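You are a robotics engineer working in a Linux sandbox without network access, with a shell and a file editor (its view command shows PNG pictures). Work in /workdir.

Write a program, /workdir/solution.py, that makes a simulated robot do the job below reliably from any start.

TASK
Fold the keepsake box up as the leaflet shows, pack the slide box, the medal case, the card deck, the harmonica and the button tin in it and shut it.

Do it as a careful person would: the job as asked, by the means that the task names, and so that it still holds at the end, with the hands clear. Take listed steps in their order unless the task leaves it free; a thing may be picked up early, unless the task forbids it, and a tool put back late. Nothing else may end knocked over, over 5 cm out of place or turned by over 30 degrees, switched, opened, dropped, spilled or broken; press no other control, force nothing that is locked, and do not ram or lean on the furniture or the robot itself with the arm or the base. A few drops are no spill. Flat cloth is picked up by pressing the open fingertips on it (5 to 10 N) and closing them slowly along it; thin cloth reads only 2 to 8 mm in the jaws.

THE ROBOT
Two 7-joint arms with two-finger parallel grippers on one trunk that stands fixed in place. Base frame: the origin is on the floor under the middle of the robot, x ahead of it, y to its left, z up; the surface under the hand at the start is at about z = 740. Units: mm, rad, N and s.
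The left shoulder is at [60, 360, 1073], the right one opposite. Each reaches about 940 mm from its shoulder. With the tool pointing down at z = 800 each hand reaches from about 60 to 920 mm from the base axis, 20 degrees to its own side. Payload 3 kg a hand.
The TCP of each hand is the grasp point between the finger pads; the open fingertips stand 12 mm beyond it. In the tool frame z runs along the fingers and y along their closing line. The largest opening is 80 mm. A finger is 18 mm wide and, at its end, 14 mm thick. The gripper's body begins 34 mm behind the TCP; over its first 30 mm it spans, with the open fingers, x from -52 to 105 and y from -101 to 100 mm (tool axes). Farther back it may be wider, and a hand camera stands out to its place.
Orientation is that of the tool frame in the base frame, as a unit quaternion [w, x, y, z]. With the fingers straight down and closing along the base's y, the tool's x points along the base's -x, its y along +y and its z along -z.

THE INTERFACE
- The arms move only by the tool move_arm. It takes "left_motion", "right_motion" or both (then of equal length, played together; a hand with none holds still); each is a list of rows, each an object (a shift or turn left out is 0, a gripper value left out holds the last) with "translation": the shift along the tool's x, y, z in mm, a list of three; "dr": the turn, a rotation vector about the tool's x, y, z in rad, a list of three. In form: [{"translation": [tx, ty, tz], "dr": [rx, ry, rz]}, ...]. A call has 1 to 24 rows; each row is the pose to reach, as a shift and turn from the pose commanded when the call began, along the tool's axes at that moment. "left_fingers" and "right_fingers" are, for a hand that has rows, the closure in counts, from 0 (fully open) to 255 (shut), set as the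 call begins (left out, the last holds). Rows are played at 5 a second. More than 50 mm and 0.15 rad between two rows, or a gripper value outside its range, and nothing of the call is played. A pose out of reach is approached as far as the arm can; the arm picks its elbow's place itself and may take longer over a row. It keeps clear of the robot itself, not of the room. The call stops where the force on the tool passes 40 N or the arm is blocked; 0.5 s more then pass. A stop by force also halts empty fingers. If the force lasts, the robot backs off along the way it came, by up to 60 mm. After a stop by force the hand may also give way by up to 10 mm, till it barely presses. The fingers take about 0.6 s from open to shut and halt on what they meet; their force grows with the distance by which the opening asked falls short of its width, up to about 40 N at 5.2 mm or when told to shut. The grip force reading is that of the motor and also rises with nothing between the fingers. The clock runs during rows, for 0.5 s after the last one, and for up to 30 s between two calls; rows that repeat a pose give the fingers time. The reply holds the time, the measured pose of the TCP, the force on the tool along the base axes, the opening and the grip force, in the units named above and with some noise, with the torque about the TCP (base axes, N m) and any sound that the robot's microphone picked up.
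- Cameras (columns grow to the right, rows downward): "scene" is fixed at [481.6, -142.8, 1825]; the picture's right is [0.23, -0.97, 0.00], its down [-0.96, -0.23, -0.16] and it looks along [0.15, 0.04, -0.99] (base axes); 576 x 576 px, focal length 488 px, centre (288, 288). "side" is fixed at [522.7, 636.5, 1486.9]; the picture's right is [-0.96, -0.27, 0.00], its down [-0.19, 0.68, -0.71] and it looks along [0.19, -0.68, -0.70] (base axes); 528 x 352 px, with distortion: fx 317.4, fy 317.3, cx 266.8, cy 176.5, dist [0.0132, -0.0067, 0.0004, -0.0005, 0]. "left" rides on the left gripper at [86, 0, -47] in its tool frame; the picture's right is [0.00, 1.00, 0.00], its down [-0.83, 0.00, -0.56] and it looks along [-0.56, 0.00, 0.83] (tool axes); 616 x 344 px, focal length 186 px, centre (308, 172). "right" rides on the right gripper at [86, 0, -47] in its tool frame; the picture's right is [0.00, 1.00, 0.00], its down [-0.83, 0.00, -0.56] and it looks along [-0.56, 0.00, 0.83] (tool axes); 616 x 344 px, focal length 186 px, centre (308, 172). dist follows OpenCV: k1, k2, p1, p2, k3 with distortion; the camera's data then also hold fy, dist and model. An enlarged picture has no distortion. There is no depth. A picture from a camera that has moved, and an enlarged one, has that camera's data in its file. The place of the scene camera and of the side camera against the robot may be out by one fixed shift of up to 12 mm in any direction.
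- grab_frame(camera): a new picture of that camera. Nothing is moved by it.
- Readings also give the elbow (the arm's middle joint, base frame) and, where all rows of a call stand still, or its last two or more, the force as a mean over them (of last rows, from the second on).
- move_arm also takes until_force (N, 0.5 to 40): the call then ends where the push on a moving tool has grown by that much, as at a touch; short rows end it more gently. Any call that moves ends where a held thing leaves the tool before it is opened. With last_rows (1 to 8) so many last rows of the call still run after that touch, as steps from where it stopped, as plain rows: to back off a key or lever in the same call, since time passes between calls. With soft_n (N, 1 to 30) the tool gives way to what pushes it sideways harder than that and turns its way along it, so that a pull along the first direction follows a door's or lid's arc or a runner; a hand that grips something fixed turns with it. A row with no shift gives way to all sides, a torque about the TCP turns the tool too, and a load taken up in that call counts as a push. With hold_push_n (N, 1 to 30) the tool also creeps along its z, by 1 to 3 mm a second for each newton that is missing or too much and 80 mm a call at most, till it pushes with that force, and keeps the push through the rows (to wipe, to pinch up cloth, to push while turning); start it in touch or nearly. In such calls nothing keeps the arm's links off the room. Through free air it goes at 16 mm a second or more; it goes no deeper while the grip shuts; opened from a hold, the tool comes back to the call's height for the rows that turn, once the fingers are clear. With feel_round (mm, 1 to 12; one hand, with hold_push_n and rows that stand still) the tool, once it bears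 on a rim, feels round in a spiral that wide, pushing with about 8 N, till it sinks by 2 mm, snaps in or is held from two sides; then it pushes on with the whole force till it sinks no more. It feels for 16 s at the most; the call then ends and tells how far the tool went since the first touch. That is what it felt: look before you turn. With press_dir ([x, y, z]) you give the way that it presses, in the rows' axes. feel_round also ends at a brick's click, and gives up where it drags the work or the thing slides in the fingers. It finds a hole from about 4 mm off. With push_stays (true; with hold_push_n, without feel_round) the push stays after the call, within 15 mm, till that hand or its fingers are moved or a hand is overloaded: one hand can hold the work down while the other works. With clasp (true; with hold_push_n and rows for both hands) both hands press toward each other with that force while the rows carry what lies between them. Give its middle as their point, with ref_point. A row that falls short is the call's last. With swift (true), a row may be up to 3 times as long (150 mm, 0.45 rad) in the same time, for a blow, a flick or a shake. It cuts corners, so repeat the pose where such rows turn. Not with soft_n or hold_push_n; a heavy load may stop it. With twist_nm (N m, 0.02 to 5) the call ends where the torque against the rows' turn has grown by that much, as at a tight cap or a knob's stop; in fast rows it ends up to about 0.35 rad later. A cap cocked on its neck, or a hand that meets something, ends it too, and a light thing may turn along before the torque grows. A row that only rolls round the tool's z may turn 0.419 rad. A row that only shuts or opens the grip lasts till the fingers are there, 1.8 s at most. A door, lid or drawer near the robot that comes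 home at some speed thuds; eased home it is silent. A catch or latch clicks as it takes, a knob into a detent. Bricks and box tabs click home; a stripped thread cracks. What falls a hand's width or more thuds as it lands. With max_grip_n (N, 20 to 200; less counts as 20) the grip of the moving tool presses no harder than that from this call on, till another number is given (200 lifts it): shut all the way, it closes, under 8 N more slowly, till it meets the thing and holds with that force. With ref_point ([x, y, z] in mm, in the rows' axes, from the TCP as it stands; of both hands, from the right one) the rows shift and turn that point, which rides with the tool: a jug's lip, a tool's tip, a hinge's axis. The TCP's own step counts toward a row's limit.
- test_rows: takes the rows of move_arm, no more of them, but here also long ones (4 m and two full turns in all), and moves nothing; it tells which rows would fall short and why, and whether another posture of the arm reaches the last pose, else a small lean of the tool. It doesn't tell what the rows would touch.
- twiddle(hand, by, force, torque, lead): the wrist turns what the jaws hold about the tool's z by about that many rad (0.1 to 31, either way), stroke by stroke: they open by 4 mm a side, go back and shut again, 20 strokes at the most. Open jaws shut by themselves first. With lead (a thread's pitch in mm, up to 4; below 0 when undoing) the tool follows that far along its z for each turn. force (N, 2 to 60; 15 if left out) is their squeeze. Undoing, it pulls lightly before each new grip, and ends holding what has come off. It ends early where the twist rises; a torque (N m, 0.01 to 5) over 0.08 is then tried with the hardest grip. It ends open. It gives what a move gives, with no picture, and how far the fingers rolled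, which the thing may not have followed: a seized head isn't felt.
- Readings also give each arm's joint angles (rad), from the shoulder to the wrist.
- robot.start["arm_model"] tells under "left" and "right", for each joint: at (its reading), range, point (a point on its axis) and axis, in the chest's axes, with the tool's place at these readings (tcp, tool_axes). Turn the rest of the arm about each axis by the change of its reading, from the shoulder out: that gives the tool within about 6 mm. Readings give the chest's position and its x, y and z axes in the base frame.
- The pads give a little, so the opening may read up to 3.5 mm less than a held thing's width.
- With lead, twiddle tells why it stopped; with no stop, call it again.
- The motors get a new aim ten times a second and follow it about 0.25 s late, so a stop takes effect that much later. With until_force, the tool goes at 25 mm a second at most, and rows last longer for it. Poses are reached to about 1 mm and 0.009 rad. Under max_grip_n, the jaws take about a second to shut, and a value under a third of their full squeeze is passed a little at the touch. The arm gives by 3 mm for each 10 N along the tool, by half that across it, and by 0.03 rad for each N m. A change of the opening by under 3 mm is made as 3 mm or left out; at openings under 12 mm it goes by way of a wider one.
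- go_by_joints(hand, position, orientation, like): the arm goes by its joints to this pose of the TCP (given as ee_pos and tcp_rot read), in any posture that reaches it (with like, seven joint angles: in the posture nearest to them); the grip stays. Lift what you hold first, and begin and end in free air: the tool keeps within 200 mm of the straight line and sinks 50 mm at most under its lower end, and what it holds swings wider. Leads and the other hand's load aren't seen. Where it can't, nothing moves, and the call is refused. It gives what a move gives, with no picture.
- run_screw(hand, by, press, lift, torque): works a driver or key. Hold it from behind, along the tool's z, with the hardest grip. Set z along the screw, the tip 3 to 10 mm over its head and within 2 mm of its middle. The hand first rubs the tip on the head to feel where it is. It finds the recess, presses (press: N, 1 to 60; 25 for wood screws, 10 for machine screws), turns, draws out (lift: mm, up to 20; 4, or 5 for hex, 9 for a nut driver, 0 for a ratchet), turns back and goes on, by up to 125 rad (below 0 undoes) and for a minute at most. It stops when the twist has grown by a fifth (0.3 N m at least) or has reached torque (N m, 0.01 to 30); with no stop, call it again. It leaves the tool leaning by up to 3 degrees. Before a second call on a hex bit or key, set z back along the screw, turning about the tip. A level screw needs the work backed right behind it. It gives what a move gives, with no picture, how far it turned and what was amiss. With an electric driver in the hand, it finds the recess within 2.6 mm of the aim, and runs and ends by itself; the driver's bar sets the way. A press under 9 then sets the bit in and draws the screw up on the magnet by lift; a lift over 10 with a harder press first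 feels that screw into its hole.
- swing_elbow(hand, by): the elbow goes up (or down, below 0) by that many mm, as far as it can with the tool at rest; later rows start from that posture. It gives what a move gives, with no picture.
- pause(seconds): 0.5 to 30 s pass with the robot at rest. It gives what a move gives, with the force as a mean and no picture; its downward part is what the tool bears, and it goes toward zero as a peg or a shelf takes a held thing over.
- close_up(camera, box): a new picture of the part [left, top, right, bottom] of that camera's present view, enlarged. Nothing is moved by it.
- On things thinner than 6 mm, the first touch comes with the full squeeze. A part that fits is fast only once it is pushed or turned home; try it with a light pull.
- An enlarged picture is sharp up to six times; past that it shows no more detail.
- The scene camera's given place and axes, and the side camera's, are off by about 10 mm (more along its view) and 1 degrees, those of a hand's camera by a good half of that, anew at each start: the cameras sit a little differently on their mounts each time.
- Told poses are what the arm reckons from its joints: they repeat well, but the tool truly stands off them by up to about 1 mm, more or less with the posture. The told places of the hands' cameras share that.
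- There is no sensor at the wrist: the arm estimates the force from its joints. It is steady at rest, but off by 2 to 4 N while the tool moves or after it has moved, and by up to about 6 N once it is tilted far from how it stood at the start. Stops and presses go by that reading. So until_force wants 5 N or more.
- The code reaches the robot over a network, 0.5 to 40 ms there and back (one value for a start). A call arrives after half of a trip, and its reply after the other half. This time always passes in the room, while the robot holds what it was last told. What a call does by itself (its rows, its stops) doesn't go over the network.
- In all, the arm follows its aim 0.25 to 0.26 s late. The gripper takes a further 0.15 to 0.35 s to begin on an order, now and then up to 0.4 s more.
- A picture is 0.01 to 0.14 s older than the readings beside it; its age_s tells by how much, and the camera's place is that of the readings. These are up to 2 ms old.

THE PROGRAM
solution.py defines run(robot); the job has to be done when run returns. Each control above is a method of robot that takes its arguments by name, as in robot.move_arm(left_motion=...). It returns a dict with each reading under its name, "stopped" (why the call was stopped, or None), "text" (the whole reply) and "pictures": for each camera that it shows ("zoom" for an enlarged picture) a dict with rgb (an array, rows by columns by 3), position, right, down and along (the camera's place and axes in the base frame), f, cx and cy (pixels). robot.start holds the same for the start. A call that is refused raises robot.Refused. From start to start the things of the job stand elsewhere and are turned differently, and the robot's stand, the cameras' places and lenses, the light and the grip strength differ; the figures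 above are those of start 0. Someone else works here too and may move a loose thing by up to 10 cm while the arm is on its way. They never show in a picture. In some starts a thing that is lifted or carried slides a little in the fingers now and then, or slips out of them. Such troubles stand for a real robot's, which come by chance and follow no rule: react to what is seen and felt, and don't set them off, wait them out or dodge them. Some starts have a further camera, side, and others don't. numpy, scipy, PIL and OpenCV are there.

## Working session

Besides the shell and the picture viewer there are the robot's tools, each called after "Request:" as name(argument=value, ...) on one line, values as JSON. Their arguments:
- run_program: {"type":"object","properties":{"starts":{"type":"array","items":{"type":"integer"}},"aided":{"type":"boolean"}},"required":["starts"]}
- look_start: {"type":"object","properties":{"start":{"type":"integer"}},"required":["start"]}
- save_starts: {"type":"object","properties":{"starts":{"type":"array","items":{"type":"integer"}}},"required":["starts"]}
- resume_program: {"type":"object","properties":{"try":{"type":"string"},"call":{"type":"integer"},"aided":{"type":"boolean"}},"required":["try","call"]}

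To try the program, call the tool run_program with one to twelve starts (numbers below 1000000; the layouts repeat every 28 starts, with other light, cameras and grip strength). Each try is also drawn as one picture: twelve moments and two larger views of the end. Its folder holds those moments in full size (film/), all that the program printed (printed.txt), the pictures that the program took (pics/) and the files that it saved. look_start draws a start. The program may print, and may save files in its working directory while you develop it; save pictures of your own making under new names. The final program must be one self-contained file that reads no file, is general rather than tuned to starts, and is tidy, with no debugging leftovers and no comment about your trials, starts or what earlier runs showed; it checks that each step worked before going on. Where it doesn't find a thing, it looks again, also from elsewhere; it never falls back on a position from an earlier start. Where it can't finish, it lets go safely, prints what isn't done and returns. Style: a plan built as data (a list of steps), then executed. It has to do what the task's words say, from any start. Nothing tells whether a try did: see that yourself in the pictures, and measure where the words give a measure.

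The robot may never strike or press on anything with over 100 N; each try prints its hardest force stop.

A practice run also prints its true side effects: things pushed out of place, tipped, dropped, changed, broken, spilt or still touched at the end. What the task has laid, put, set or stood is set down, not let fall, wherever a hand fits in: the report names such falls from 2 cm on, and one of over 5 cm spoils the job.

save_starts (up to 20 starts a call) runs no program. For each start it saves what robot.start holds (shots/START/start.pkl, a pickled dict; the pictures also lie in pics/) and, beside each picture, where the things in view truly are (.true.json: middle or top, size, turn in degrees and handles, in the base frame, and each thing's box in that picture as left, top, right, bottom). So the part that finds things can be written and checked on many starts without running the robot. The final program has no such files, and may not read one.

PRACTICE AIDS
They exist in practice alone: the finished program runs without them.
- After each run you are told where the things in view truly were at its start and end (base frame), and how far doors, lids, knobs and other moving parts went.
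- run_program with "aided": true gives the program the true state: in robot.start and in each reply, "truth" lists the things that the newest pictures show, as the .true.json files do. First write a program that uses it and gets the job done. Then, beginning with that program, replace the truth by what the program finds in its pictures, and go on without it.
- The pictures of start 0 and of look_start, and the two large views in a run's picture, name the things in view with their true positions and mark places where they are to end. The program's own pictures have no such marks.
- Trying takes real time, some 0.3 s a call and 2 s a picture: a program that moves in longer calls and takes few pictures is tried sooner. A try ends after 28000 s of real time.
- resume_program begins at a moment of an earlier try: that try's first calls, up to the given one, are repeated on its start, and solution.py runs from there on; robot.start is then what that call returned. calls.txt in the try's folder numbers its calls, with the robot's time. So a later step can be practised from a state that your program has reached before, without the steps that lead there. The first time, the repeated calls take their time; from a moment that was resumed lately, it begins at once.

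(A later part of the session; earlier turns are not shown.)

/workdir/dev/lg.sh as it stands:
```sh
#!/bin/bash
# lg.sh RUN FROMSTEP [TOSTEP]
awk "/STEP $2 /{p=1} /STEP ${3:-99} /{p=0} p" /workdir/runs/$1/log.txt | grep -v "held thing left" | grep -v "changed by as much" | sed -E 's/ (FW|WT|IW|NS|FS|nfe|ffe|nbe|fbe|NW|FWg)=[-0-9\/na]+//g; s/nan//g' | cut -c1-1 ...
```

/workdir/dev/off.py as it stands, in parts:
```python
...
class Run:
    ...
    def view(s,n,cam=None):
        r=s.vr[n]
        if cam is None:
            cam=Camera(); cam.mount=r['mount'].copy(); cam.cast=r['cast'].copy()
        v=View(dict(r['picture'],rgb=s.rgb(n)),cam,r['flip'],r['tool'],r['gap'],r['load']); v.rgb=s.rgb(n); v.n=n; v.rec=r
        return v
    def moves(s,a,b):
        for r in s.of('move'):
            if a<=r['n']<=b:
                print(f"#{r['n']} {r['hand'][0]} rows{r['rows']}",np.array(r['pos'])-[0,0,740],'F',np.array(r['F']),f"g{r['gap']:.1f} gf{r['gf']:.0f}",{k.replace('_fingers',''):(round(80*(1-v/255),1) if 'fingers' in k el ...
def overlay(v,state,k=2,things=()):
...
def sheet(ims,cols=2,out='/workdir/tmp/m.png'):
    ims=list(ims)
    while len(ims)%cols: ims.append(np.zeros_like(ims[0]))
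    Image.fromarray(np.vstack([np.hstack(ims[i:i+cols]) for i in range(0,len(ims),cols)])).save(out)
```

```bash
cd /workdir && cat src/c_vision.py src/d_things.py
```

```text
# ---------------------------------------------------------------------------------- the eyes

NEAR = 20.0                          # what lies nearer to a camera's plane than this is not drawn
CARD_WARMTH, CARD_GREEN = 0.54, 0.07    # the colour of card


class Camera:
    """A hand's camera: how it sits off its told place, and its colour cast."""

    def __init__(self):
        self.mount = np.zeros(6)
        self.cast = np.zeros(2)


class View:
    """A picture of a hand's camera, with its colours as warmth (red over blue) and green."""

    def __init__(self, picture, camera, flip, tool, gap, load=()):
        self.camera = camera
        self.origin = flip @ picture['position']
        self.axes = np.array([picture['right'], picture['down'], picture['along']]) @ flip
        self.f = picture['f']
        self.centre = np.array([picture['cx'], picture['cy']]) - 0.5
        smooth = cv2.GaussianBlur(np.asarray(picture['rgb'], np.float32), (0, 0), 0.7)
        red, green, blue = np.moveaxis(np.log(smooth + 4), 2, 0)
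        self.hues = red - blue, green - (red + blue) / 2
        self.glare = smooth[..., 0] > 215
        self.shape = red.shape
        self.free = ~self.hidden(tool, gap, load)
        self.classify()

    def classify(self):
        self.warmth, self.green = (hue - np.float32(cast) for hue, cast in zip(self.hues, self.camera.cast))
        self.card = (self.warmth > 0.3) & (self.green > -0.02) & (self.green < 0.22) & self.free
        self.table = (self.warmth < -0.04) & (self.green > -0.015) & (self.green < 0.14) & self.free & ~self.glare
        evidence = np.where(self.card, 1, np.where(self.table, -1, -0.4 * self.free)).astype(np.float32)
        self.evidence = cv2.resize(evidence, None, fx=0.5, fy=0.5, interpolation=cv2.INTER_AREA)

    def balance(self, state):
        """Take the camera's colour cast from the card of the blank."""
        on_blank = (self.draw(faces(state)) > 0) & self.card
        if on_blank.sum() > 500:
            self.camera.cast = np.array([np.median(hue[on_blank]) for hue in self.hues]) - [CARD_WARMTH, CARD_GREEN]
            self.classify()

    def hidden(self, tool, gap, load):
        """The part of the picture that the hand's own fingers, and its load, may hide."""
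        profile = (-4, 16), (18, 16), (-4, -40), (34, -40)
        parts = [[(x, side * (gap / 2 + y), z) for x in (-14, 14) for y, z in profile] for side in (-1, 1)]
        mask = np.zeros(self.shape, np.uint8)
        for corners in parts + [load]:
            self.fill(mask, self.project(tool[0] + np.reshape(corners, (-1, 3)) @ tool[1].T)[0])
        return mask > 0

    def lens(self, mount=None):
        mount = self.camera.mount if mount is None else mount
        axes = Rotation.from_rotvec(mount[3:], degrees=True).as_matrix() @ self.axes
        return self.origin + mount[:3] @ self.axes, axes

    def project(self, points, mount=None):
        """The pixels of points, and whether each lies before the camera."""
        origin, axes = self.lens(mount)
        local = (points - origin) @ axes.T
        return self.centre + self.f * local[..., :2] / np.maximum(local[..., 2:], NEAR), local[..., 2] > NEAR

    def ground(self, pixels, height=0.0):
        """The points at that height over the table which show at pixels."""
        origin, axes = self.lens()
        rays = np.insert((pixels - self.centre) / self.f, 2, 1.0, axis=-1) @ axes
        return origin + rays * (TABLE + height - origin[2]) / np.minimum(rays[..., 2:], -0.05)

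    @staticmethod
    def fill(mask, pixels):
        if len(pixels) > 2:
            cv2.fillConvexPoly(mask, cv2.convexHull(np.int32(np.clip(pixels, -1900, 1900) * 16)), 1, shift=4)

    @staticmethod
    def sample(image, pixels):
        pixels = np.float32(pixels).reshape(len(pixels), -1, 2)
        return cv2.remap(np.float32(image), pixels[..., 0], pixels[..., 1], cv2.INTER_LINEAR)

    def draw(self, points, scale=1.0):
        """The blank's silhouette, from the rim points of its two faces."""
        pixels, seen = self.project(points)
        pixels = (pixels + 0.5) * scale - 0.5
        mask = np.zeros(np.int32(np.multiply(self.shape, scale)), np.uint8)
        for part in RIM_PARTS:
            self.fill(mask, pixels[:, part][seen[:, part]])
        return mask

    def overlap(self, points):
        """How well the silhouette covers what looks like card, and nothing else."""
        return float((self.evidence * self.draw(points, 0.5)).sum())

    def outline(self, state, search):
        """Rim points on the silhouette, each with the edge that the picture shows near it."""
        points = faces(state)
        mask = self.draw(points)
        pixels, seen = self.project(points)
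        middle = pixels.mean(axis=0)
        frames = unfold(state)
        way = self.project(place(frames, RIM_POINT + RIM_WAY, RIM_PANEL))[0] - self.project(points.mean(axis=0))[0]
        normal = way[:, ::-1] * [1, -1] / (np.linalg.norm(way, axis=1, keepdims=True) + 1e-9)
        spread = abs(((pixels[1] - middle) * normal).sum(axis=1, keepdims=True))
        covered = [self.sample(mask, middle + s * (spread + 2.5) * normal)[:, 0] > 0.05 for s in (1, -1)]
        normal[covered[0]] *= -1
        upper = ((pixels[1] - pixels[0]) * normal).sum(axis=1) > 0
        edge = np.where(upper[:, None], pixels[1], pixels[0])
        inside = ((edge > search + 3) & (edge < np.array(self.shape[::-1]) - search - 4)).all(axis=1)
        keep = np.flatnonzero(seen.all(axis=0) & inside & (covered[0] != covered[1]) & ~RIM_CORNER)
        offsets = np.arange(-search - 2, search + 2.1, 0.5)
        line = edge[keep, None] + offsets[:, None] * normal[keep, None]
        if len(keep):
            free = self.sample(self.free, line).min(axis=1) > 0.5
            keep, line = keep[free], line[free]
        if not len(keep):
            return None
        warmth, card = self.sample(self.warmth, line), self.sample(self.card, line)
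        level = warmth - (CARD_WARMTH + np.clip(warmth[:, 4:].min(axis=1, keepdims=True), -0.35, 0.15)) / 2
        crossing = (level[:, 3:-4] > 0) & (level[:, 4:-3] <= 0) & (card[:, :-7] > 0.5) & (card[:, 7:] < 0.5)
        best = np.where(crossing, abs(offsets[3:-4] + 0.25), 99).argmin(axis=1) + 3
        row = np.arange(len(keep))
        a, b = level[row, best], level[row, best + 1]
        offset = offsets[best] + 0.5 * a / np.maximum(a - b, 1e-6)
        found = crossing.any(axis=1)
        local = RIM_POINT[keep] + np.where(upper[keep], HALF_CARD, -HALF_CARD)[:, None] * UP
        return Edges(self, local, RIM_PANEL[keep], normal[keep],
                     (edge[keep] * normal[keep]).sum(axis=1) + np.where(found, offset, 0), found)


class Edges(namedtuple('Edges', 'view points panels normals levels found')):
    def misfit(self, frames, mount=None):
        """By how many pixels the edges seen lie outside the model's."""
        pixels, _ = self.view.project(place(frames, self.points, self.panels), mount)
        return self.levels - (pixels * self.normals).sum(axis=1)


def ascend(score, start, steps, halvings):
    """A nearby maximum of score, by trying each of the steps both ways, then smaller ones."""
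    best, top = np.array(start, float), score(start)
    for scale in 0.5 ** np.arange(halvings + 1):
        for _ in range(12):
            before = top
            for step in steps:
                for sign in (scale, -scale):
                    value = score(best + sign * step)
                    if value > top:
                        best, top = best + sign * step, value
                        break
            if top == before:
                break
    return best, top


def coarse_pose(views, state, step, halvings):
    """Shift and turn the blank till its silhouette covers the card."""
    local = (faces(state) - [state[0], state[1], 0]) @ rz(state[2])

    def score(pose):
        points = local @ rz(pose[2]).T + [pose[0], pose[1], 0]
        return sum(view.overlap(points) for view in views)

    along = unit(state[2])
    steps = [np.array([step, 0, 0]), np.array([0, step, 0]), np.array([0, 0, step / 4]),
             np.array([*(along * step), step / 4])]
    pose, top = ascend(score, state[:3], steps, halvings)
    return np.concatenate([pose, state[3:]]), top


def coarse_angles(views, state, hinge, low, high):
    """The state with the hinge at each angle where the silhouette covers the card well, the best first."""
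    trials = np.tile(state, (int((high - low) / 4) + 1, 1))
    trials[:, INDEX[hinge]] = low + 4 * np.arange(len(trials))
    scores = np.array([sum(view.overlap(points) for view in views) for points in map(faces, trials)])
    scores -= 0.05 * abs(trials - state).sum(axis=1)
    padded = np.pad(scores, 1, constant_values=-np.inf)
    peaks = np.flatnonzero((scores >= padded[:-2]) & (scores > padded[2:]))
    return trials[peaks[np.argsort(-scores[peaks])]]


def fine_fit(views, state, doubt, camera=None):
    """Fit the state, which is known to within doubt, to the edges; given a camera, its mount too.

    Returns the state and the share of the silhouette that fits.
    """
    size = len(state)
    values = np.concatenate([state, camera.mount if camera else np.zeros(6)])
    prior = np.concatenate([state, np.zeros(6)])
    doubt = np.concatenate([doubt, [6, 6, 6, 1, 1, 1] if camera else np.zeros(6)])
    free = np.flatnonzero(doubt)
    share = 0.0

    def misfit(edges, values):
        frames = unfold(values[:size])
        return np.concatenate([e.misfit(frames, values[size:] if camera else None) for e in edges])

    for search in (7, 5, 3, 3):
        edges = [e for e in (view.outline(values[:size], search) for view in views) if e]
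        if not edges:
            return values[:size], 0.0
        found = np.concatenate([e.found for e in edges])
        error = misfit(edges, values)
        slopes = np.stack([error - misfit(edges, values + 0.1 * np.eye(len(values))[i]) for i in free], axis=1) / 0.1
        change = np.zeros(len(free))
        for scale in (search / 2, search / 4, search / 4):
            weights = found / (1 + ((error - slopes @ change) / scale) ** 2) ** 2
            change = np.linalg.solve((slopes.T * weights) @ slopes + np.diag(doubt[free] ** -2.0),
                                     (slopes.T * weights) @ error + (prior - values)[free] / doubt[free] ** 2)
        values[free] += change
        if camera:
            camera.mount = values[size:].copy()
        share = float((found & (abs(error - slopes @ change) < 1.2)).sum() / max(len(found), 30))
    return values[:size], share


def pose_doubt(shift=30.0, spin=10.0):
    return np.concatenate([[shift, shift, spin], np.zeros(len(HINGES))])


def search_blank(views, state):
    """Look for the blank all over the views, however it is turned."""
    pixels = [np.argwhere(view.card[::4, ::4])[:, ::-1] * 4.0 for view in views]
    points = np.concatenate([view.ground(p) for view, p in zip(views, pixels)])
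    points = points[(abs(points[:, 0] - 650) < 300) & (abs(points[:, 1]) < 600)]
    if len(points) < 50:
        return state, 0.0
    trials = []
    for yaw in range(0, 360, 30):
        trial = state.copy()
        trial[:3] = *(np.median(points, axis=0) - rz(yaw) @ [0, 90, 0])[:2], yaw
        trials.append(coarse_pose(views, trial, 40.0, 1))
    best = sorted(trials, key=lambda trial: -trial[1])[:4]
    state = max((coarse_pose(views, trial[0], 10.0, 1) for trial in best), key=lambda trial: trial[1])[0]
    state[2] = wrap(state[2])
    return fine_fit(views, state, pose_doubt())


# ----------------------------------------------------------------------------- the keepsakes

class Thing(namedtuple('Thing', 'length width height spot')):
    """A keepsake's size, and its spot in the box: x, y and yaw."""

    @property
    def is_round(self):
        return self.length == self.width

    @property
    def radius(self):
        return self.width / 2 if self.is_round else float(np.hypot(self.length, self.width)) / 2

    @property
    def stances(self):
        """The shapes that it can have on a table: a narrow one may come to stand on its edge."""
        return [self] + [self._replace(width=self.height, height=self.width)] * (self.width < 2 * self.height)

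    def body(self, pose, floor=0.0, margin=0.0):
        """Its corners when it lies at pose (x, y, yaw), floor above the table."""
        half = np.array([self.length, self.width]) / 2 + margin
        if self.is_round:
            ring = [unit(angle) * half for angle in range(0, 360, 20)]
        else:
            ring = [half * signs for signs in ((1, 1), (-1, 1), (-1, -1), (1, -1))]
        corners = np.array([(x, y, z) for z in (0, self.height) for x, y in ring])
        return corners @ rz(pose[2]).T + [pose[0], pose[1], TABLE + floor]

    def footprint(self, pose):
        """Points all over the part of the table that it covers."""
        grid = np.array([(x, y) for x in np.linspace(-0.5, 0.5, 7) for y in np.linspace(-0.5, 0.5, 5)])
        if self.is_round:
            grid /= np.maximum(1, 2 * np.linalg.norm(grid, axis=1, keepdims=True))
        return grid * [self.length, self.width] @ rz(pose[2])[:2, :2].T + pose[:2]


THINGS = {
    'slide box': Thing(75, 54, 21, (38, -39, 90)),
    'medal case': Thing(70, 44, 20, (43, 42, 90)),
    'card deck': Thing(88, 56, 18, (-39, -35, 0)),
    'harmonica': Thing(100, 27, 19, (-35, 69, 0)),
    'button tin': Thing(50, 50, 20, (-41, 24, 90)),
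}
COLOURS = {
    'medal case': lambda warmth, green: (warmth < -0.1) & (green + 0.12 * warmth < -0.06),
    'slide box': lambda warmth, green: (warmth > 0.55) & (green > 0.23),
    'card deck': lambda warmth, green: (warmth > 0.45) & (green < -0.17),
    'button tin': lambda warmth, green: (warmth < 0.45) & (green > np.where(abs(warmth - 0.1) < 0.15, 0.14, 0.19)),
}


def colour_of(view, name, state, edge):
    """The pixels that have the keepsake's colour, and those that plainly show something else.

    The harmonica's colour is whatever no other thing has.
    """
    on_blank = cv2.dilate(view.draw(faces(state)), np.ones((9, 9))) > 0
    off_table = view.ground(np.stack(np.indices(view.shape)[::-1], axis=-1))[..., 0] < edge + 3
    wood = view.green < 0.2 * view.warmth - 0.1
    blue, weight = (cv2.blur(np.float32(view.table * part), (81, 81)) for part in (view.warmth, 1))
    table = view.table & (view.warmth < 0.45 * (blue - 0.03) / (weight + 0.1))      # steel is less blue than the table
    plain = table | np.where(on_blank, view.card & ~wood, off_table)
    colours = {other: test(view.warmth, view.green) & view.free for other, test in COLOURS.items()}
    for other in colours.keys() - {name}:
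        patches = cv2.morphologyEx(np.uint8(colours[other]), cv2.MORPH_OPEN, np.ones((4, 4)))
        plain |= cv2.dilate(cv2.morphologyEx(patches, cv2.MORPH_CLOSE, np.ones((11, 11))), np.ones((5, 5))) > 0
    return colours.get(name, ~plain & view.free), plain


def fit_thing(view, thing, colour, plain, start, floor):
    """The pose near start at which the keepsake's silhouette covers its colour, and how well."""
    around = view.project(THINGS['button tin'].body((*start, 0), floor, thing.radius + 10))[0]
    low, high = np.int32(np.clip([around.min(axis=0), around.max(axis=0)], 0, None))
    window = np.s_[low[1]:high[1], low[0]:high[0]]
    colour, plain, free = colour[window], plain[window], view.free[window]
    if not colour.size:
        return None, 0.0
    gain, loss = np.where(colour, 1, 0.3 * (free & ~plain)), plain & ~colour

    def mask(pose, margin=0.0, top_only=False):
        corners = view.project(thing.body(pose, floor, margin))[0] - low
        drawn = np.zeros(colour.shape, np.uint8)
        view.fill(drawn, corners[len(corners) // 2 * top_only:])
        return drawn > 0

    def score(pose):
        whole, top = mask(pose), mask(pose, top_only=True)
        return float(gain[whole].sum() - 0.3 * loss[whole].sum() - 0.7 * loss[top].sum())

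    steps, yaws = np.diag([6.0, 6.0, 12.0]), [0, 45, 90, 135]
    if thing.is_round:
        steps, yaws = steps[:2], yaws[:1]
    trials = [ascend(score, np.array([*start, yaw]), steps, 1) for yaw in yaws]
    pose, top = ascend(score, max(trials, key=lambda trial: trial[1])[0], steps / 2, 3)
    ring = mask(pose, 20) & ~mask(pose, 7) & free
    area = cv2.contourArea(cv2.convexHull(np.float32(view.project(thing.body(pose, floor))[0])))
    if area < 60 or not ring.any():
        return None, 0.0
    return pose, top / area - float(colour[ring].mean()) - float((~plain[ring]).mean()) / (2 if floor else 1)


def find_thing(view, name, state, edge, allowed, floor=0.0):
    """The keepsake's pose in the view, among the places that allowed accepts, and how well it fits."""
    thing = THINGS[name]
    colour, plain = colour_of(view, name, state, edge)
    blobs = cv2.morphologyEx(np.uint8(colour), cv2.MORPH_OPEN, np.ones((2, 2) if name in COLOURS else (4, 4)))
    blobs = cv2.morphologyEx(blobs, cv2.MORPH_CLOSE, np.ones((7, 7) if name in COLOURS else (3, 3)))
    colour = colour | (blobs > 0)
    starts = []
    for contour in cv2.findContours(blobs, cv2.RETR_LIST, cv2.CHAIN_APPROX_NONE)[0]:
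        ground = view.ground(cv2.convexHull(contour)[:, 0].astype(float), floor + thing.height / 2)[:, :2]
        size = cv2.contourArea(np.float32(ground)) / (thing.length * thing.width)
        middle = (ground.min(axis=0) + ground.max(axis=0)) / 2
        if 0.2 < size < 5 and allowed(middle):
            starts.append((abs(np.log(size / 1.5)), middle))
    starts.sort(key=lambda start: start[0])
    fits = [fit_thing(view, stance, colour, plain, middle, floor)
            for _, middle in starts[:5] for stance in thing.stances]
    return max(fits, key=lambda fit: fit[1], default=(None, 0.0))
```

```bash
cd /workdir && cat src/e_pinch.py
```

```text
# ------------------------------------------------------------ raising a panel with one hand

SET = 0.587     # a crease springs back to this share of the angle that it was held at


class Crease:
    """Where a panel's crease lies, and the poses of a hand that closes across it."""

    def __init__(self, blank, name, hand):
        panel = PANELS[name]
        self.length, self.angle = panel.length, blank[name]
        if name == 'wall top':
            self.length += PANELS['inner wall'].length
            self.angle += blank['inner wall']
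        self.origin = blank.point(*panel.hinge)
        self.out = blank.axes @ [*panel.out, 0]
        self.level = blank.axes @ rz(-90 * SIDE[hand] if panel.out[0] else 0) @ DOWN
        self.outer = np.sign(self.level[:, 1] @ self.out)

    def point(self, out, height):
        return self.origin + self.out * out + UP * height

    def tilted(self, tilt):
        """The hand's rotation with the outer finger raised by tilt."""
        return turn(np.cross(self.out, UP), tilt) @ self.level

    def pose(self, heel, gap, tilt):
        """The pose with the inner fingertip's far corner at heel."""
        return tip_pose(heel, self.tilted(tilt), y=-self.outer * (gap / 2 + FINGER))

    def above(self, out, height):
        return tip_pose(self.point(out, height), self.level)

    def pinch_for(self, angle, inside, most_tilt):
        """The gap and tilt at which the outer finger holds the panel at angle."""
        along, normal = unit(angle), unit(angle - 90)
        hinge = np.array([inside, -HALF_CARD]) + HALF_CARD * normal
        contact = hinge + (self.length - 6) * along
        width = np.sqrt(max(contact @ contact - 17.5 ** 2, 0))
        tilt = heading(contact) - heading((width, 17.5))
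        if tilt > most_tilt or angle > 90:
            tilt = most_tilt
            pad = 17.5 if angle < 90 + tilt else 0.0
            width = (hinge @ normal - pad * unit(tilt + 90) @ normal) / (unit(tilt) @ normal)
        return float(np.clip(width - FINGER, 0, 80)), tilt + 1


class Pinch:
    """A hand astride a crease: the inner fingertip holds the blank down, the outer one lifts the panel."""

    def __init__(self, arms, hand, crease, gain):
        self.arms, self.hand, self.crease, self.gain = arms, hand, crease, gain
        self.heel = self.zero = self.tilt = self.width = self.asked = None

    @property
    def gap(self):
        return self.arms.gap(self.hand)

    @property
    def force(self):
        return self.arms.force(self.hand) - self.zero

    @property
    def squeeze(self):
        """The force between the outer pad and the panel's edge."""
        load = np.array([self.force @ self.crease.out, self.force[2]]) @ unit(self.tilt)
        short = self.gap - self.asked
        servo = self.arms.read(self.hand, 'finger_force') if short > 0.5 else self.gain * short
        return servo + load / 2

    def trim(self, press, pull, limit=2.5):
        return self.arms.trim(self.hand, self.zero + press * UP + pull * self.crease.out, limit)

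    def put(self, tilt, width, ask=None, shift=0.0, rows=2, hold=0):
        """Tilt about the heel while the gap becomes width; ask is the gap to order."""
        poses = [self.crease.pose(self.heel + shift * part, self.width + (width - self.width) * part,
                                  self.tilt + (tilt - self.tilt) * part) for part in np.arange(1, rows + 1) / rows]
        self.tilt, self.width, self.heel = tilt, width, self.heel + shift
        self.asked = self.asked if ask is None else ask
        self.arms.play(self.hand, poses + poses[-1:] * hold, ask)

    def land(self, inside, gap, tilt):
        self.heel, self.tilt, self.width, self.asked = self.crease.point(-inside, 8), tilt, gap, gap
        low = self.crease.pose(self.heel, gap, tilt)
        self.arms.move(self.hand, [raised(low, 45), raised(low, 12), low], gap)
        self.zero = self.arms.force(self.hand)
        self.put(tilt, gap, shift=-5.5 * UP)
        for _ in range(5):
            if self.force[2] > 3.5:
                break
            self.put(tilt, gap, shift=-1.5 * UP)

    def close(self, squeeze, shift):
        more = (squeeze - self.squeeze) / self.gain + self.gap - self.asked
        self.put(self.tilt, self.gap - 0.4, self.gap - max(3.1, more), shift, hold=1)

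    def leave(self):
        self.arms.aim[self.hand] = self.arms.pose(self.hand)
        self.arms.shift(self.hand, 10 * UP)
        self.arms.rise(self.hand, 55, gap=80)

    def climb(self, press=27, pull=2):
        """Squeeze the edge of a low panel with the outer pad and tilt the hand, so that friction lifts it."""
        length, angle = self.crease.length, self.crease.angle
        edge = length * unit(angle)[0] + HALF_CARD * unit(angle)[1]
        inside = min(88.5 - edge, 50)
        span = inside + edge - FINGER
        self.land(inside, min(80, span + 5), -1.6)
        self.put(self.tilt, span, span - 2.5, hold=2)
        for _ in range(4):
            if self.force[2] > press - 4:
                break
            self.put(self.tilt, self.gap, shift=self.trim(press, pull, 4))
        self.close(10, self.trim(press, pull))
        self.put(2, self.gap, shift=self.trim(press, pull), rows=3)
        inside = self.gap + FINGER - edge
        on_pad = np.clip(length * unit(angle)[1] - 3, -1, 16)

        def span_at(tilt):
            height = on_pad + HALF_CARD + inside * unit(tilt)[1]
            return inside * unit(tilt)[0] + np.sqrt(max(length ** 2 - height ** 2, 0))

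        def lost(least):
            return self.squeeze < least and on_pad < 9

        for tilt in (5, 8, 11, 14, 17, 20, 22.5, 25, 27.5, 30):
            slack = span_at(self.tilt) - span_at(tilt)
            wanted = np.interp(tilt, [6, 14, 24], [16, 14, 11] if on_pad < 7 else [13, 12, 10])
            wanted += 0.85 * self.gain * slack
            for _ in range(3):
                if self.squeeze > wanted - 1:
                    break
                self.close(wanted, self.trim(press, pull))
                if not lost(3.5):
                    break
            if lost(2.5) or self.gap < 36:
                break
            self.put(tilt, self.gap - slack, shift=self.trim(press, pull), rows=3)
            if lost(2.5):
                break
        if not lost(2.5):
            self.arms.pause(4)
        for _ in range(3):
            wider = min(80, self.gap + 8)
            self.put(self.tilt, wider - 1.5, wider, self.trim(press - 8, 0), rows=3)

    def sweep(self, goal, press=16):
        """Hook the outer finger under a raised panel and close the hand till the panel is at goal."""
        length, angle = self.crease.length, self.crease.angle - 4
        inside, most_tilt = length + 10, 22
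        if length * unit(angle)[0] > 32 or goal < 126:
            inside, most_tilt, goal = min(50, 86 - length * unit(angle)[0]), 30, min(goal, 124)
        gap, tilt = self.crease.pinch_for(angle, inside, most_tilt)
        self.land(inside, min(80, gap + 10), max(tilt - 4, -1))
        self.put(self.tilt, self.width, shift=self.trim(press, 0, 4))
        for bent in np.linspace(angle + 6, goal, int((goal - angle) / 12) + 2):
            gap, tilt = self.crease.pinch_for(bent, inside, most_tilt)
            self.put(tilt, gap, gap + (press * unit(tilt)[1] / 2 - 4) / self.gain, self.trim(press, 1), rows=3)
        self.arms.pause(4)
        for share in (0.85, 0.7, 0.55):
            gap, _ = self.crease.pinch_for(goal * share, inside, most_tilt)
            self.put(self.tilt, gap + 3, gap + 5, self.trim(press - 5, 0), rows=3)
        return goal
```

```bash
cd /workdir/dev && ./lg.sh 102_start93 21 22 | head -80; ls ../runs/102_start93 ../runs/102_start93/film | head -40
```

```text
#1042 1450s STEP 21 pack the slide box (real 2294)
#1045 1454s   sight slide box ok [680.1 469.1  -0.8] err [-0.9 -0.9 -0.8] [0.97]
#1045 1454s  > take left slide box
#1048 1460s  < take True T 635 -34 -1 BW=3 LID=-2 FL=55
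#1057 1471s   measure ok [0.92] 0.1s at 635 -36 -1.3 err 0.4 -1.5 -0.3 | BW=3/ FL=55/
#1057 1471s  > seek slide box
#1061 1477s   sight slide box ok [673.2 380.5  19.5] err [ 0.2  0.5 -0.5] [0.92]
#1061 1477s  < seek T 635 -34 -1 BW=4 LID=-2 FL=55
#1064 1480s   sight slide box ok [672.4 379.8  18.8] err [-0.6 -0.2 -1.2] [0.85]
#1064 1480s  > slide left slide box [672.4, 407.8]
#1072 1489s  < slide T 637 5 -1 BW=3 LID=-3 FL=40
#1076 1493s   sight slide box ok [674.6 429.6   9. ] err [-0.4 -0.4  0. ] [0.54]
#1079 1495s   sight slide box ok [675.1 429.9   9. ] err [ 0.1 -0.1  0. ] [0.62]
#1079 1495s  > take left slide box
#1085 1508s  < take False T 697 35 9 BW=2 LID=-3 FL=40
#1088 1510s   sight slide box ok [674.2 458.1 183.8] err [-0.8  0.1 -0.2] [0.62]
#1091 1512s   sight slide box ok [674.3 457.7   4.5] err [-0.7 -0.3  0.5] [0.67]
#1091 1512s  > take left slide box
#1097 1523s  < take False T 675 66 6 BW=2 LID=-3 FL=43
#1101 1526s   sight slide box ok [669.9 482.8   9. ] err [-0.1 -1.2  0. ] [0.54]
#1104 1528s   sight slide box ok [670.2 483.2   8.2] err [ 0.2 -0.8 -0.8] [0.56]
#1104 1528s  > take left slide box
#1110 1538s  < take False T 677 93 7 BW=2 LID=-3 FL=44
#1114 1541s   sight slide box ok [667.3 510.7   8.2] err [-0.7 -0.3 -0.8] [0.55]
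#1117 1543s   sight slide box ok [667.2 510.7   8.2] err [-0.8 -0.3 -0.8] [0.6]
#1117 1543s  > take left slide box
#1123 1553s  < take False T 681 123 8 BW=2 LID=-3 FL=47
#1127 1556s   sight slide box ok [663.2 537.1   7.5] err [-0.8 -0.9 -0.5] [0.53]
#1130 1558s   sight slide box ok [663.4 537.6   7.5] err [-0.6 -0.4 -0.5] [0.58]
#1130 1558s  > take left slide box
#1136 1571s  < take False T 677 144 8 BW=6 LID=-3 FL=13
#1140 1574s   sight slide box FAILED [663.4 537.6   7.5] err [ 0.4 -2.4 -0.5] [-0.09]
#1140 1574s  > seek slide box
#1143 1577s   sight slide box FAILED [663.4 537.6   7.5] err [ 0.4 -2.4 -0.5] [-0.11]
#1146 1580s   sight slide box FAILED [663.4 537.6   7.5] err [ 0.4 -2.4 -0.5] [0.0]
#1149 1583s   sight slide box FAILED [663.4 537.6   7.5] err [ 0.4 -2.4 -0.5] [0.0]
#1152 1587s   sight slide box FAILED [663.4 537.6   7.5] err [ 0.4 -2.4 -0.5] [-0.07]
#1155 1592s   sight slide box FAILED [663.4 537.6   7.5] err [ 0.4 -2.4 -0.5] [0.0]
#1155 1592s GAVE UP the slide box is lost from sight
#1155 1592s  > let_go
#1156 1595s  < let_go T 677 144 8 BW=6 LID=-3 FL=13
../runs/102_start93:
calls.txt
film
film.png
log.txt
pics
printed.txt
rec.pkl
solution.py

../runs/102_start93/film:
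00_0s.png
01_46s.png
02_97s.png
03_159s.png
04_251s.png
05_395s.png
06_546s.png
07_716s.png
08_881s.png
09_1087s.png
10_1337s.png
11_1595s.png
```

```bash
cd /workdir/dev && cat off.py sh.py lg.sh | head -150
```

```text
"""offline helpers: from off import *"""
import sys,glob,pickle,json,os
import numpy as np,cv2
from PIL import Image
np.set_printoptions(precision=1,suppress=True,linewidth=200)
exec(''.join(open(f).read() for f in sorted(glob.glob('/workdir/src/[a-z]_*.py'))))
class Run:
    def __init__(s,name):
        s.d=glob.glob(f'/workdir/runs/{name}')[0] if glob.glob(f'/workdir/runs/{name}') else glob.glob(f'/workdir/runs/{name}*')[0]
        s.r=[]
        with open(s.d+'/rec.pkl','rb') as f:
            while True:
                try: s.r.append(pickle.load(f))
                except EOFError: break
        s.vr={r['n']:r for r in s.r if r['kind']=='view'}
        files=sorted((f for f in glob.glob(s.d+'/pics/*.json') if f.endswith(('left.json','right.json'))),key=lambda f:int(os.path.basename(f).split('_')[0]))
        files=[(f,json.load(open(f))) for f in files]
        s.file={}
        for n,r in s.vr.items():
            for i,(f,j) in enumerate(files):
                if np.abs(np.array(j['position'])-r['picture']['position']).max()<0.12 and np.abs(np.array(j['along'])-r['picture']['along']).max()<2e-3:
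                    s.file[n]=f[:-5]+'.png'; files=files[i+1:]; break
    def of(s,kind): return [r for r in s.r if r['kind']==kind]
    def rgb(s,n): return np.array(Image.open(s.file[n]).convert('RGB'))
    def view(s,n,cam=None):
        r=s.vr[n]
        if cam is None:
            cam=Camera(); cam.mount=r['mount'].copy(); cam.cast=r['cast'].copy()
        v=View(dict(r['picture'],rgb=s.rgb(n)),cam,r['flip'],r['tool'],r['gap'],r['load']); v.rgb=s.rgb(n); v.n=n; v.rec=r
        return v
    def moves(s,a,b):
        for r in s.of('move'):
            if a<=r['n']<=b:
                print(f"#{r['n']} {r['hand'][0]} rows{r['rows']}",np.array(r['pos'])-[0,0,740],'F',np.array(r['F']),f"g{r['gap']:.1f} gf{r['gf']:.0f}",{k.replace('_fingers',''):(round(80*(1-v/255),1) if 'fingers' in k else v) for k,v in r['opts'].items() if k!='press_dir'},r['truth'],'STOP' if r['stopped'] else '')
def overlay(v,state,k=2,things=()):
    im=cv2.resize(v.rgb,None,fx=k,fy=k,interpolation=cv2.INTER_CUBIC)
    if state is not None:
        px,seen=v.project(faces(state)[1])
        for part in RIM_PARTS:
            if seen[part].all(): cv2.polylines(im,[np.int32(((px[part]+.5)*k-.5)*16)],True,(0,0,255),1,cv2.LINE_AA,4)
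        e=v.outline(state,5)
        if e:
            m=e.misfit(unfold(state)); p,_=v.project(place(unfold(state),e.points,e.panels))
            for q,nn,mm,f in zip(p,e.normals,m,e.found):
                cv2.circle(im,tuple(np.int32((q+nn*mm+.5)*k)),2,(0,255,0) if f and abs(mm)<1.2 else (255,0,0) if f else (255,0,255),-1)
    for name,pose,floor in things:
        cv2.polylines(im,[np.int32(cv2.convexHull(np.float32(v.project(THINGS[name].body(pose,floor))[0]))*k+k/2)],True,(255,0,255),1)
    cv2.putText(im,str(v.n),(5,20),0,.7,(255,255,0),2)
    return im
def sheet(ims,cols=2,out='/workdir/tmp/m.png'):
    ims=list(ims)
    while len(ims)%cols: ims.append(np.zeros_like(ims[0]))
    Image.fromarray(np.vstack([np.hstack(ims[i:i+cols]) for i in range(0,len(ims),cols)])).save(out)
import sys,re,io,contextlib
from off import *
def show(name,a,b):
    f=io.StringIO()
    with contextlib.redirect_stdout(f): Run(name).moves(a,b)
    print('==',name); print(re.sub(r' (FW|WT|IW|NS|FS|nfe|ffe|nbe|fbe|NW|FWg)=[-0-9]+','',f.getvalue()).replace("'right'",'r').replace("'left'",'l'))
if __name__=='__main__':
    for i in range(1,len(sys.argv),3): show(sys.argv[i],int(sys.argv[i+1]),int(sys.argv[i+2]))
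#!/bin/bash
# lg.sh RUN FROMSTEP [TOSTEP]
awk "/STEP $2 /{p=1} /STEP ${3:-99} /{p=0} p" /workdir/runs/$1/log.txt | grep -v "held thing left" | grep -v "changed by as much" | sed -E 's/ (FW|WT|IW|NS|FS|nfe|ffe|nbe|fbe|NW|FWg)=[-0-9\/na]+//g; s/nan//g' | cut -c1-150
```

```bash
cd /workdir/dev && python3 - <<'E'
from off import *
R=Run('102_start93')
ns=[n for n in sorted(R.vr) if 1040<=n<=1143]
print(ns)
sel=[1045,1061,1064,1076,1088,1140]
sheet([overlay(R.view(n),None,1) for n in sel if n in R.vr],2)
R.moves(1045,1090)
E
```

```text
[1042, 1045, 1054, 1057, 1061, 1064, 1076, 1079, 1088, 1091, 1101, 1104, 1114, 1117, 1127, 1130, 1140, 1143]
#1046 l rows3 [680.5 470.5  42.4] F [-0.1 -0.4 -0.8] g72.1 gf0 {} T 635 -34 -1 WT=91 BW=3 LID=-2 FL=55 nfe=90 nbe=87 NW=95 fbe=86 FWg=97 
#1047 l rows5 [680.9 470.3  20.3] F [-1.3  0.8 -0.1] g72.1 gf0 {'until_force': 9} T 635 -34 -1 WT=91 BW=3 LID=-2 FL=55 nfe=90 nbe=87 NW=95 fbe=86 FWg=97 
#1048 l rows6 [680.9 470.2  20.3] F [-1.6  0.6  0.1] g53.7 gf20 {'max_grip_n': 20, 'left': 0.0} T 635 -34 -1 WT=91 BW=3 LID=-2 FL=55 nfe=90 nbe=87 NW=95 fbe=86 FWg=97 
#1049 l rows2 [680.5 470.2  35.1] F [ 0.  -0.4 -2.5] g53.7 gf20 {} T 635 -34 -1 WT=91 BW=3 LID=-2 FL=55 nfe=90 nbe=87 NW=95 fbe=86 FWg=97 
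#1050 l rows2 [680.3 470.4  79.3] F [ 0.9  0.5 -1.7] g53.7 gf20 {} T 635 -34 -1 WT=91 BW=3 LID=-2 FL=55 nfe=90 nbe=87 NW=95 fbe=86 FWg=97 
#1051 l rows13 [664.5 302.   81.1] F [-0.1 -0.1 -1.4] g21.8 gf0 {} T 635 -34 -1 BW=4 LID=-2 FL=55 NS=90 nbe=87 NW=95 FS=90 fbe=86 FWg=97 STOP
#1052 l rows10 [634.4 -35.9  84.1] F [ 0.  -0.2 -0.1] g0.0 gf6 {} T 635 -34 -1 FW=89 WT=91 IW=88 NS=90 nfe=90 nbe=87 FS=90 ffe=90 fbe=86 
#1055 l rows12 [672.9 -75.6  83.1] F [-0.4 -0.6 -1.8] g0.0 gf7 {} T 635 -34 -1 FW=89 WT=91 IW=88 NS=90 nfe=90 nbe=87 FS=90 ffe=90 fbe=86 
#1058 l rows1 [672.6 -75.4 105.2] F [ 0.1 -0.5 -1.5] g0.0 gf7 {} T 635 -34 -1 FW=89 WT=91 IW=88 NS=90 nfe=90 nbe=87 FS=90 ffe=90 fbe=86 
#1059 l rows13 [621.7 418.7 198.7] F [-0.1 -0.9 -0.6] g0.0 gf6 {'left': 0.0} T 635 -34 -1 WT=91 BW=4 LID=-2 FL=55 nfe=90 nbe=87 NW=95 fbe=86 FWg=97 
#1062 l rows3 [672.  382.5 111.3] F [-0.5  1.4 -0.8] g72.1 gf0 {'left': 72.2} T 635 -34 -1 WT=91 BW=4 LID=-2 FL=55 nfe=90 nbe=87 NW=95 fbe=86 FWg=97 
#1065 l rows7 [680.6 379.8  38.7] F [ 0.4 -1.2  3. ] g31.3 gf1 {'left': 0.0} T 635 -39 -1 tilt3 BW=2 LID=-3 FL=29 nfe=90 nbe=87 NW=95 FS=90 fbe=86 FWg=97 
#1066 l rows3 [680.3 379.7  36.4] F [0.2 1.1 6.1] g0.0 gf19 {} T 636 -25 -1 tilt5 BW=3 LID=-3 FL=23 nfe=90 nbe=86 NW=95 FS=90 fbe=85 FWg=97 
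#1067 l rows3 [680.4 379.8  35.9] F [ 1.1 -0.5  8.6] g0.0 gf19 {} T 636 -25 -1 tilt5 BW=3 LID=-3 FL=23 nfe=90 nbe=86 NW=95 FS=90 fbe=85 FWg=97 
#1068 l rows2 [680.3 379.5  35. ] F [-0.9 -0.5 11.9] g0.0 gf20 {} T 636 -25 -1 tilt5 BW=3 LID=-3 FL=23 nfe=90 nbe=86 NW=95 FS=90 fbe=85 FWg=97 
#1069 l rows1 [680.3 379.5  34.8] F [-0.4 -0.4 12.2] g0.0 gf19 {} T 636 -25 -1 tilt4 BW=3 LID=-3 FL=23 nfe=90 nbe=86 NW=95 FS=90 fbe=85 FWg=97 
#1070 l rows1 [680.2 379.5  34.6] F [ 1.7 -1.2 13.6] g0.0 gf20 {} T 637 -25 -1 tilt4 BW=3 LID=-3 FL=23 nfe=90 nbe=86 NW=95 FS=90 fbe=85 FWg=97 
#1071 l rows5 [679.7 406.4  34.6] F [-0.8 -3.6 14. ] g0.0 gf19 {} T 636 1 -1 tilt4 BW=3 LID=-3 FL=23 nfe=90 nbe=86 NW=95 FS=90 fbe=85 FWg=97 
#1072 l rows2 [676.8 408.6  86.2] F [-0.2 -1.  -1.4] g0.0 gf20 {} T 637 5 -1 BW=3 LID=-3 FL=40 nfe=90 nbe=86 NW=95 FS=90 fbe=85 FWg=97 
#1073 l rows1 [677.9 407.7 104.7] F [-0.7  0.6 -0.7] g0.0 gf20 {} T 637 5 -1 BW=3 LID=-3 FL=40 nfe=90 nbe=86 NW=95 FS=90 fbe=85 FWg=97 
#1074 l rows3 [672.7 407.  110. ] F [ 0.9 -0.2 -2. ] g72.8 gf0 {'left': 72.2} T 637 5 -1 BW=3 LID=-3 FL=40 nfe=90 nbe=86 NW=95 FS=90 fbe=85 FWg=97 
#1077 l rows2 [674.6 430.3 110.9] F [-0.1 -0.3 -0.8] g72.8 gf0 {'left': 72.2} T 637 5 -1 BW=3 LID=-3 FL=40 nfe=90 nbe=86 NW=95 FS=90 fbe=85 FWg=97 
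#1080 l rows3 [675.5 429.8  43.4] F [-0.8 -0.2 -1.1] g72.8 gf0 {} T 637 5 -1 BW=3 LID=-3 FL=40 nfe=90 nbe=86 NW=95 FS=90 fbe=85 FWg=97 
#1081 l rows5 [676.3 429.8  33.5] F [-0.8 -0.9  3.8] g72.8 gf0 {'until_force': 9} T 645 5 1 BW=2 LID=-3 FL=32 nfe=90 nbe=86 NW=95 FS=90 fbe=85 FWg=97 STOP
#1082 l rows1 [674.5 429.9  34.4] F [ 0.6 -0.9 -1. ] g72.8 gf0 {} T 646 6 1 BW=2 LID=-3 FL=34 nfe=90 nbe=86 NW=95 FS=90 fbe=85 FWg=97 
#1083 l rows6 [675.2 429.4  36.1] F [0.2 0.1 2. ] g4.8 gf22 {'max_grip_n': 20, 'left': 0.0} T 697 35 9 BW=2 LID=-3 FL=35 NS=90 nbe=86 NW=95 FS=90 fbe=85 FWg=97 
#1084 l rows4 [674.8 429.6  34.9] F [ 0.4 -0.8 -0.2] g19.7 gf0 {'max_grip_n': 200, 'left': 19.8} T 697 35 9 BW=2 LID=-3 FL=40 NS=90 nbe=86 NW=95 FS=90 fbe=85 FWg=97 
#1085 l rows2 [675.4 429.1 104.4] F [ 0.5  0.1 -2.4] g19.7 gf0 {} T 697 35 9 BW=2 LID=-3 FL=40 NS=90 nbe=86 NW=95 FS=90 fbe=85 FWg=97 
#1086 l rows1 [675.2 429.6 110.8] F [-1.1  0.6 -1.5] g72.4 gf0 {'left': 72.2} T 697 35 9 BW=2 LID=-3 FL=40 NS=90 nbe=86 NW=95 FS=90 fbe=85 FWg=97 
#1089 l rows1 [674.3 458.5 110.9] F [ 0.  -0.3 -0.5] g72.4 gf0 {'left': 72.2} T 697 35 9 BW=2 LID=-3 FL=40 nbe=86 NW=95 FS=90 fbe=85 FWg=97 
```

View /workdir/tmp/m.png

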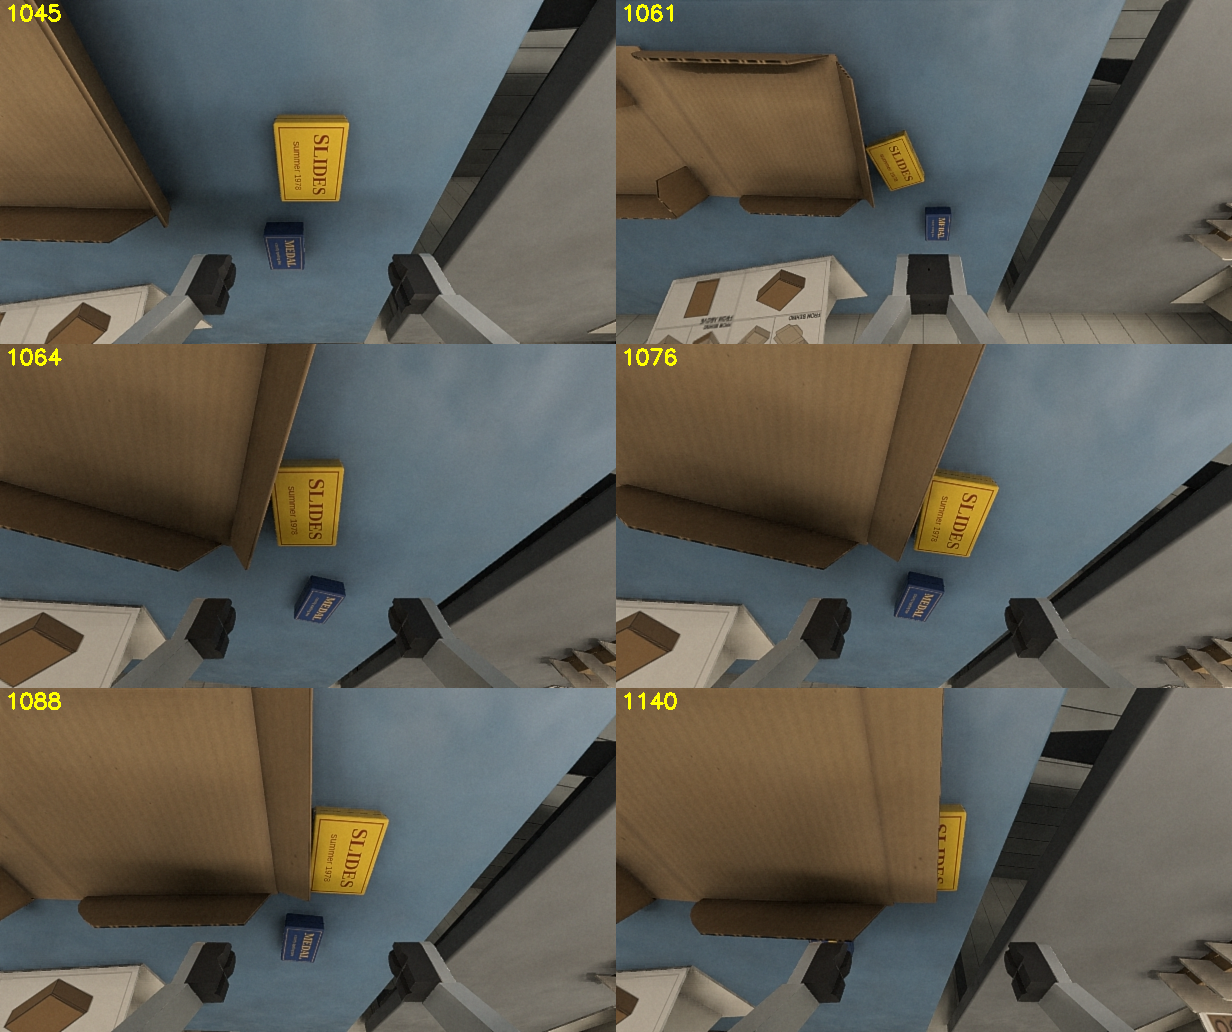

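```bash
cd /workdir/dev && cat wrap.py | head -150; grep -h "STEP 21" -B3 ../runs/10[02]_start*/log.txt | grep -o "BW=[-0-9]* LID=[-0-9]*" | sort | uniq -c
```

```text
# ======================================================================= development wrapper
import pickle, time, base64, traceback
np.set_printoptions(precision=1, suppress=True, linewidth=200)
_LOG = open('log.txt', 'w')
_REC = open('rec.pkl', 'wb')
_G = {}
_ABBR = {'front wall': 'FW', 'wall top': 'WT', 'inner wall': 'IW', 'back wall': 'BW', 'lid': 'LID', 'flap': 'FL',
         'near side': 'NS', 'far side': 'FS', 'near front ear': 'nfe', 'far front ear': 'ffe', 'near back ear': 'nbe',
         'far back ear': 'fbe', 'near wing': 'NW', 'far wing': 'FWg'}


def _log(*a):
    p = _G['proxy']
    print(f"#{p.n} {p.t:.0f}s", *a, file=_LOG, flush=True)


def _rec(**k):
    pickle.dump(dict(k, n=_G['proxy'].n), _REC); _REC.flush()


class _Proxy:
    def __init__(s, robot, n):
        s.r, s.n, s.start, s.Refused, s.fresh, s.t = robot, n, robot.start, robot.Refused, {}, robot.start['time_s']
        s.take(robot.start); s.last = robot.start

    def take(s, r):
        s.t = r.get('time_s', s.t)
        if r.get('truth'):
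            s.fresh = {t['name']: t for t in r['truth']}

    def __getattr__(s, name):
        f = getattr(s.r, name)

        def call(**kw):
            s.n += 1
            try:
                r = f(**kw)
            except s.Refused as e:
                _log('REFUSED', name, e); raise
            s.take(r)
            extra = {k: v for k, v in r.items() if k not in s.start and k not in ('truth', 'text') and not any(w in k for w in ('allow', 'mean force', 'taken', 'stops so far', 'stopped in', 'still pressing'))}
            if name == 'move_arm':
                h = 'left' if 'left_motion' in kw else 'right'
                _rec(kind='move', hand=h, t=s.t, pos=r[h + '_ee_pos'], rot=r[h + '_tcp_rot'], F=r[h + '_contact_force'], gap=r[h + '_finger_gap'],
                     gf=r[h + '_finger_force'], q={x: r[x + '_joint angles'] for x in HANDS}, truth=_tstr(), stopped=r['stopped'],
                     opts={k: v for k, v in kw.items() if 'motion' not in k}, rows=len(kw[h + '_motion']))
            if name == 'swing_elbow':
                _log('  elbow', kw['hand'], s.last.get(kw['hand'] + '_elbow'), '->', r[kw['hand'] + '_elbow'])
            if name != 'grab_frame':
                s.last = r
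            if name in ('go_by_joints', 'swing_elbow'):
                h = kw['hand']
                _rec(kind='move', hand=h, t=s.t, pos=r[h + '_ee_pos'], rot=r[h + '_tcp_rot'], F=r[h + '_contact_force'], gap=r[h + '_finger_gap'],
                     gf=r[h + '_finger_force'], q={x: r[x + '_joint angles'] for x in HANDS}, truth=_tstr(), stopped=r['stopped'], opts={'joints': 1}, rows=0)
            if r.get('stopped'):
                _log('  STOP', name, r['stopped'][:95], '|', _tstr())
            if extra:
                _log('  extra', str(extra)[:260])
            return r
        return call


def _mirrored():
    return 'job' in _G and _G['job'].arms.flip[1, 1] < 0


def _true():
    f = _G['proxy'].fresh
    st = np.full(3 + len(HINGES), np.nan)
    m = _mirrored()
    if 'keepsake box' in f:
        t = f['keepsake box']
        st[:3] = t['centre'][0], t['centre'][1], t['yaw']
        if m:
            st[1:3] = -st[1], wrap(180 - st[2])
    for h in HINGES:
        n = h.replace('near', 'right' if m else 'left').replace('far', 'left' if m else 'right').replace('wing', 'lid wing').replace('flap', 'lid flap')
        if 'keepsake box ' + n in f:
            st[INDEX[h]] = f['keepsake box ' + n]['now']
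    return st


def _true_thing(name):
    t = _G['proxy'].fresh.get(name)
    if not t:
        return np.full(3, np.nan)
    return np.array([t['centre'][0], t['centre'][1], t['yaw']]) * ([1, -1, -1] if _mirrored() else 1)


def _tstr():
    t = _true()
    tilt = _G['proxy'].fresh.get('keepsake box', {}).get('tilt', 0)
    return f"T {t[0]:.0f} {t[1]:.0f} {t[2]:.0f} " + (f'tilt{tilt} ' if tilt else '') + ' '.join(f'{_ABBR[h]}={t[INDEX[h]]:.0f}' for h in HINGES if abs(t[INDEX[h]]) > 0.9)


def _cmp(state):
    t = _true()
    e = state - t
    return (f"at {state[0]:.0f} {state[1]:.0f} {state[2]:.1f} err {e[0]:.1f} {e[1]:.1f} {wrap(e[2]):.1f} | " +
            ' '.join(f'{_ABBR[h]}={state[INDEX[h]]:.0f}/{t[INDEX[h]]:.0f}' for h in HINGES if abs(t[INDEX[h]]) > 0.9 or abs(state[INDEX[h]]) > 0.9))


def _hook(cls, name, before=None, after=None):
    f = getattr(cls, name)

    def g(self, *a, **k):
        ctx = before(self, *a, **k) if before else None
        r = f(self, *a, **k)
        if after:
            x = after(self, ctx, r, *a, **k)
            if x is not None:
                return x
        return r
    setattr(cls, name, g)


def _view_after(self, ctx, r, picture, camera, flip, tool, gap, load=()):
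    self.n = _G['proxy'].n
    _rec(kind='view', picture={k: v for k, v in picture.items() if k != 'rgb'}, mount=camera.mount.copy(), cast=camera.cast.copy(), flip=flip, tool=tool,
         gap=gap, load=load, true=_true(), things={n: _true_thing(n) for n in THINGS})


_hook(View, '__init__', after=_view_after)
_fine = fine_fit


def fine_fit(*a, **k):
    r = _fine(*a, **k)
    _G.setdefault('shares', []).append(round(r[1], 2))
    return r


def _measure_before(self, views, spans=None):
    _G['shares'] = []
    return self.blank.state.copy(), time.process_time()


def _measure_after(self, ctx, ok, views, spans=None):
    _rec(kind='measure', views=[v.n for v in views], prior=ctx[0], spans=spans, state=self.blank.state.copy(), ok=ok, true=_true(), shares=_G['shares'])
    _log('  measure', 'ok' if ok else 'FAILED', _G['shares'], f'{time.process_time() - ctx[1]:.1f}s', _cmp(self.blank.state))
    if CHEAT:
        t = _true()
        e = abs(self.blank.state - t)
        bad = e > np.r_[4, 6, 2, np.full(len(HINGES), 9)]
        if bad.any() or not ok:
            _log('  CHEAT', [(['x', 'y', 'yaw'] + HINGES)[i] for i in np.flatnonzero(bad)])
            self.blank.state = np.where(bad, t, self.blank.state)
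            return True
```

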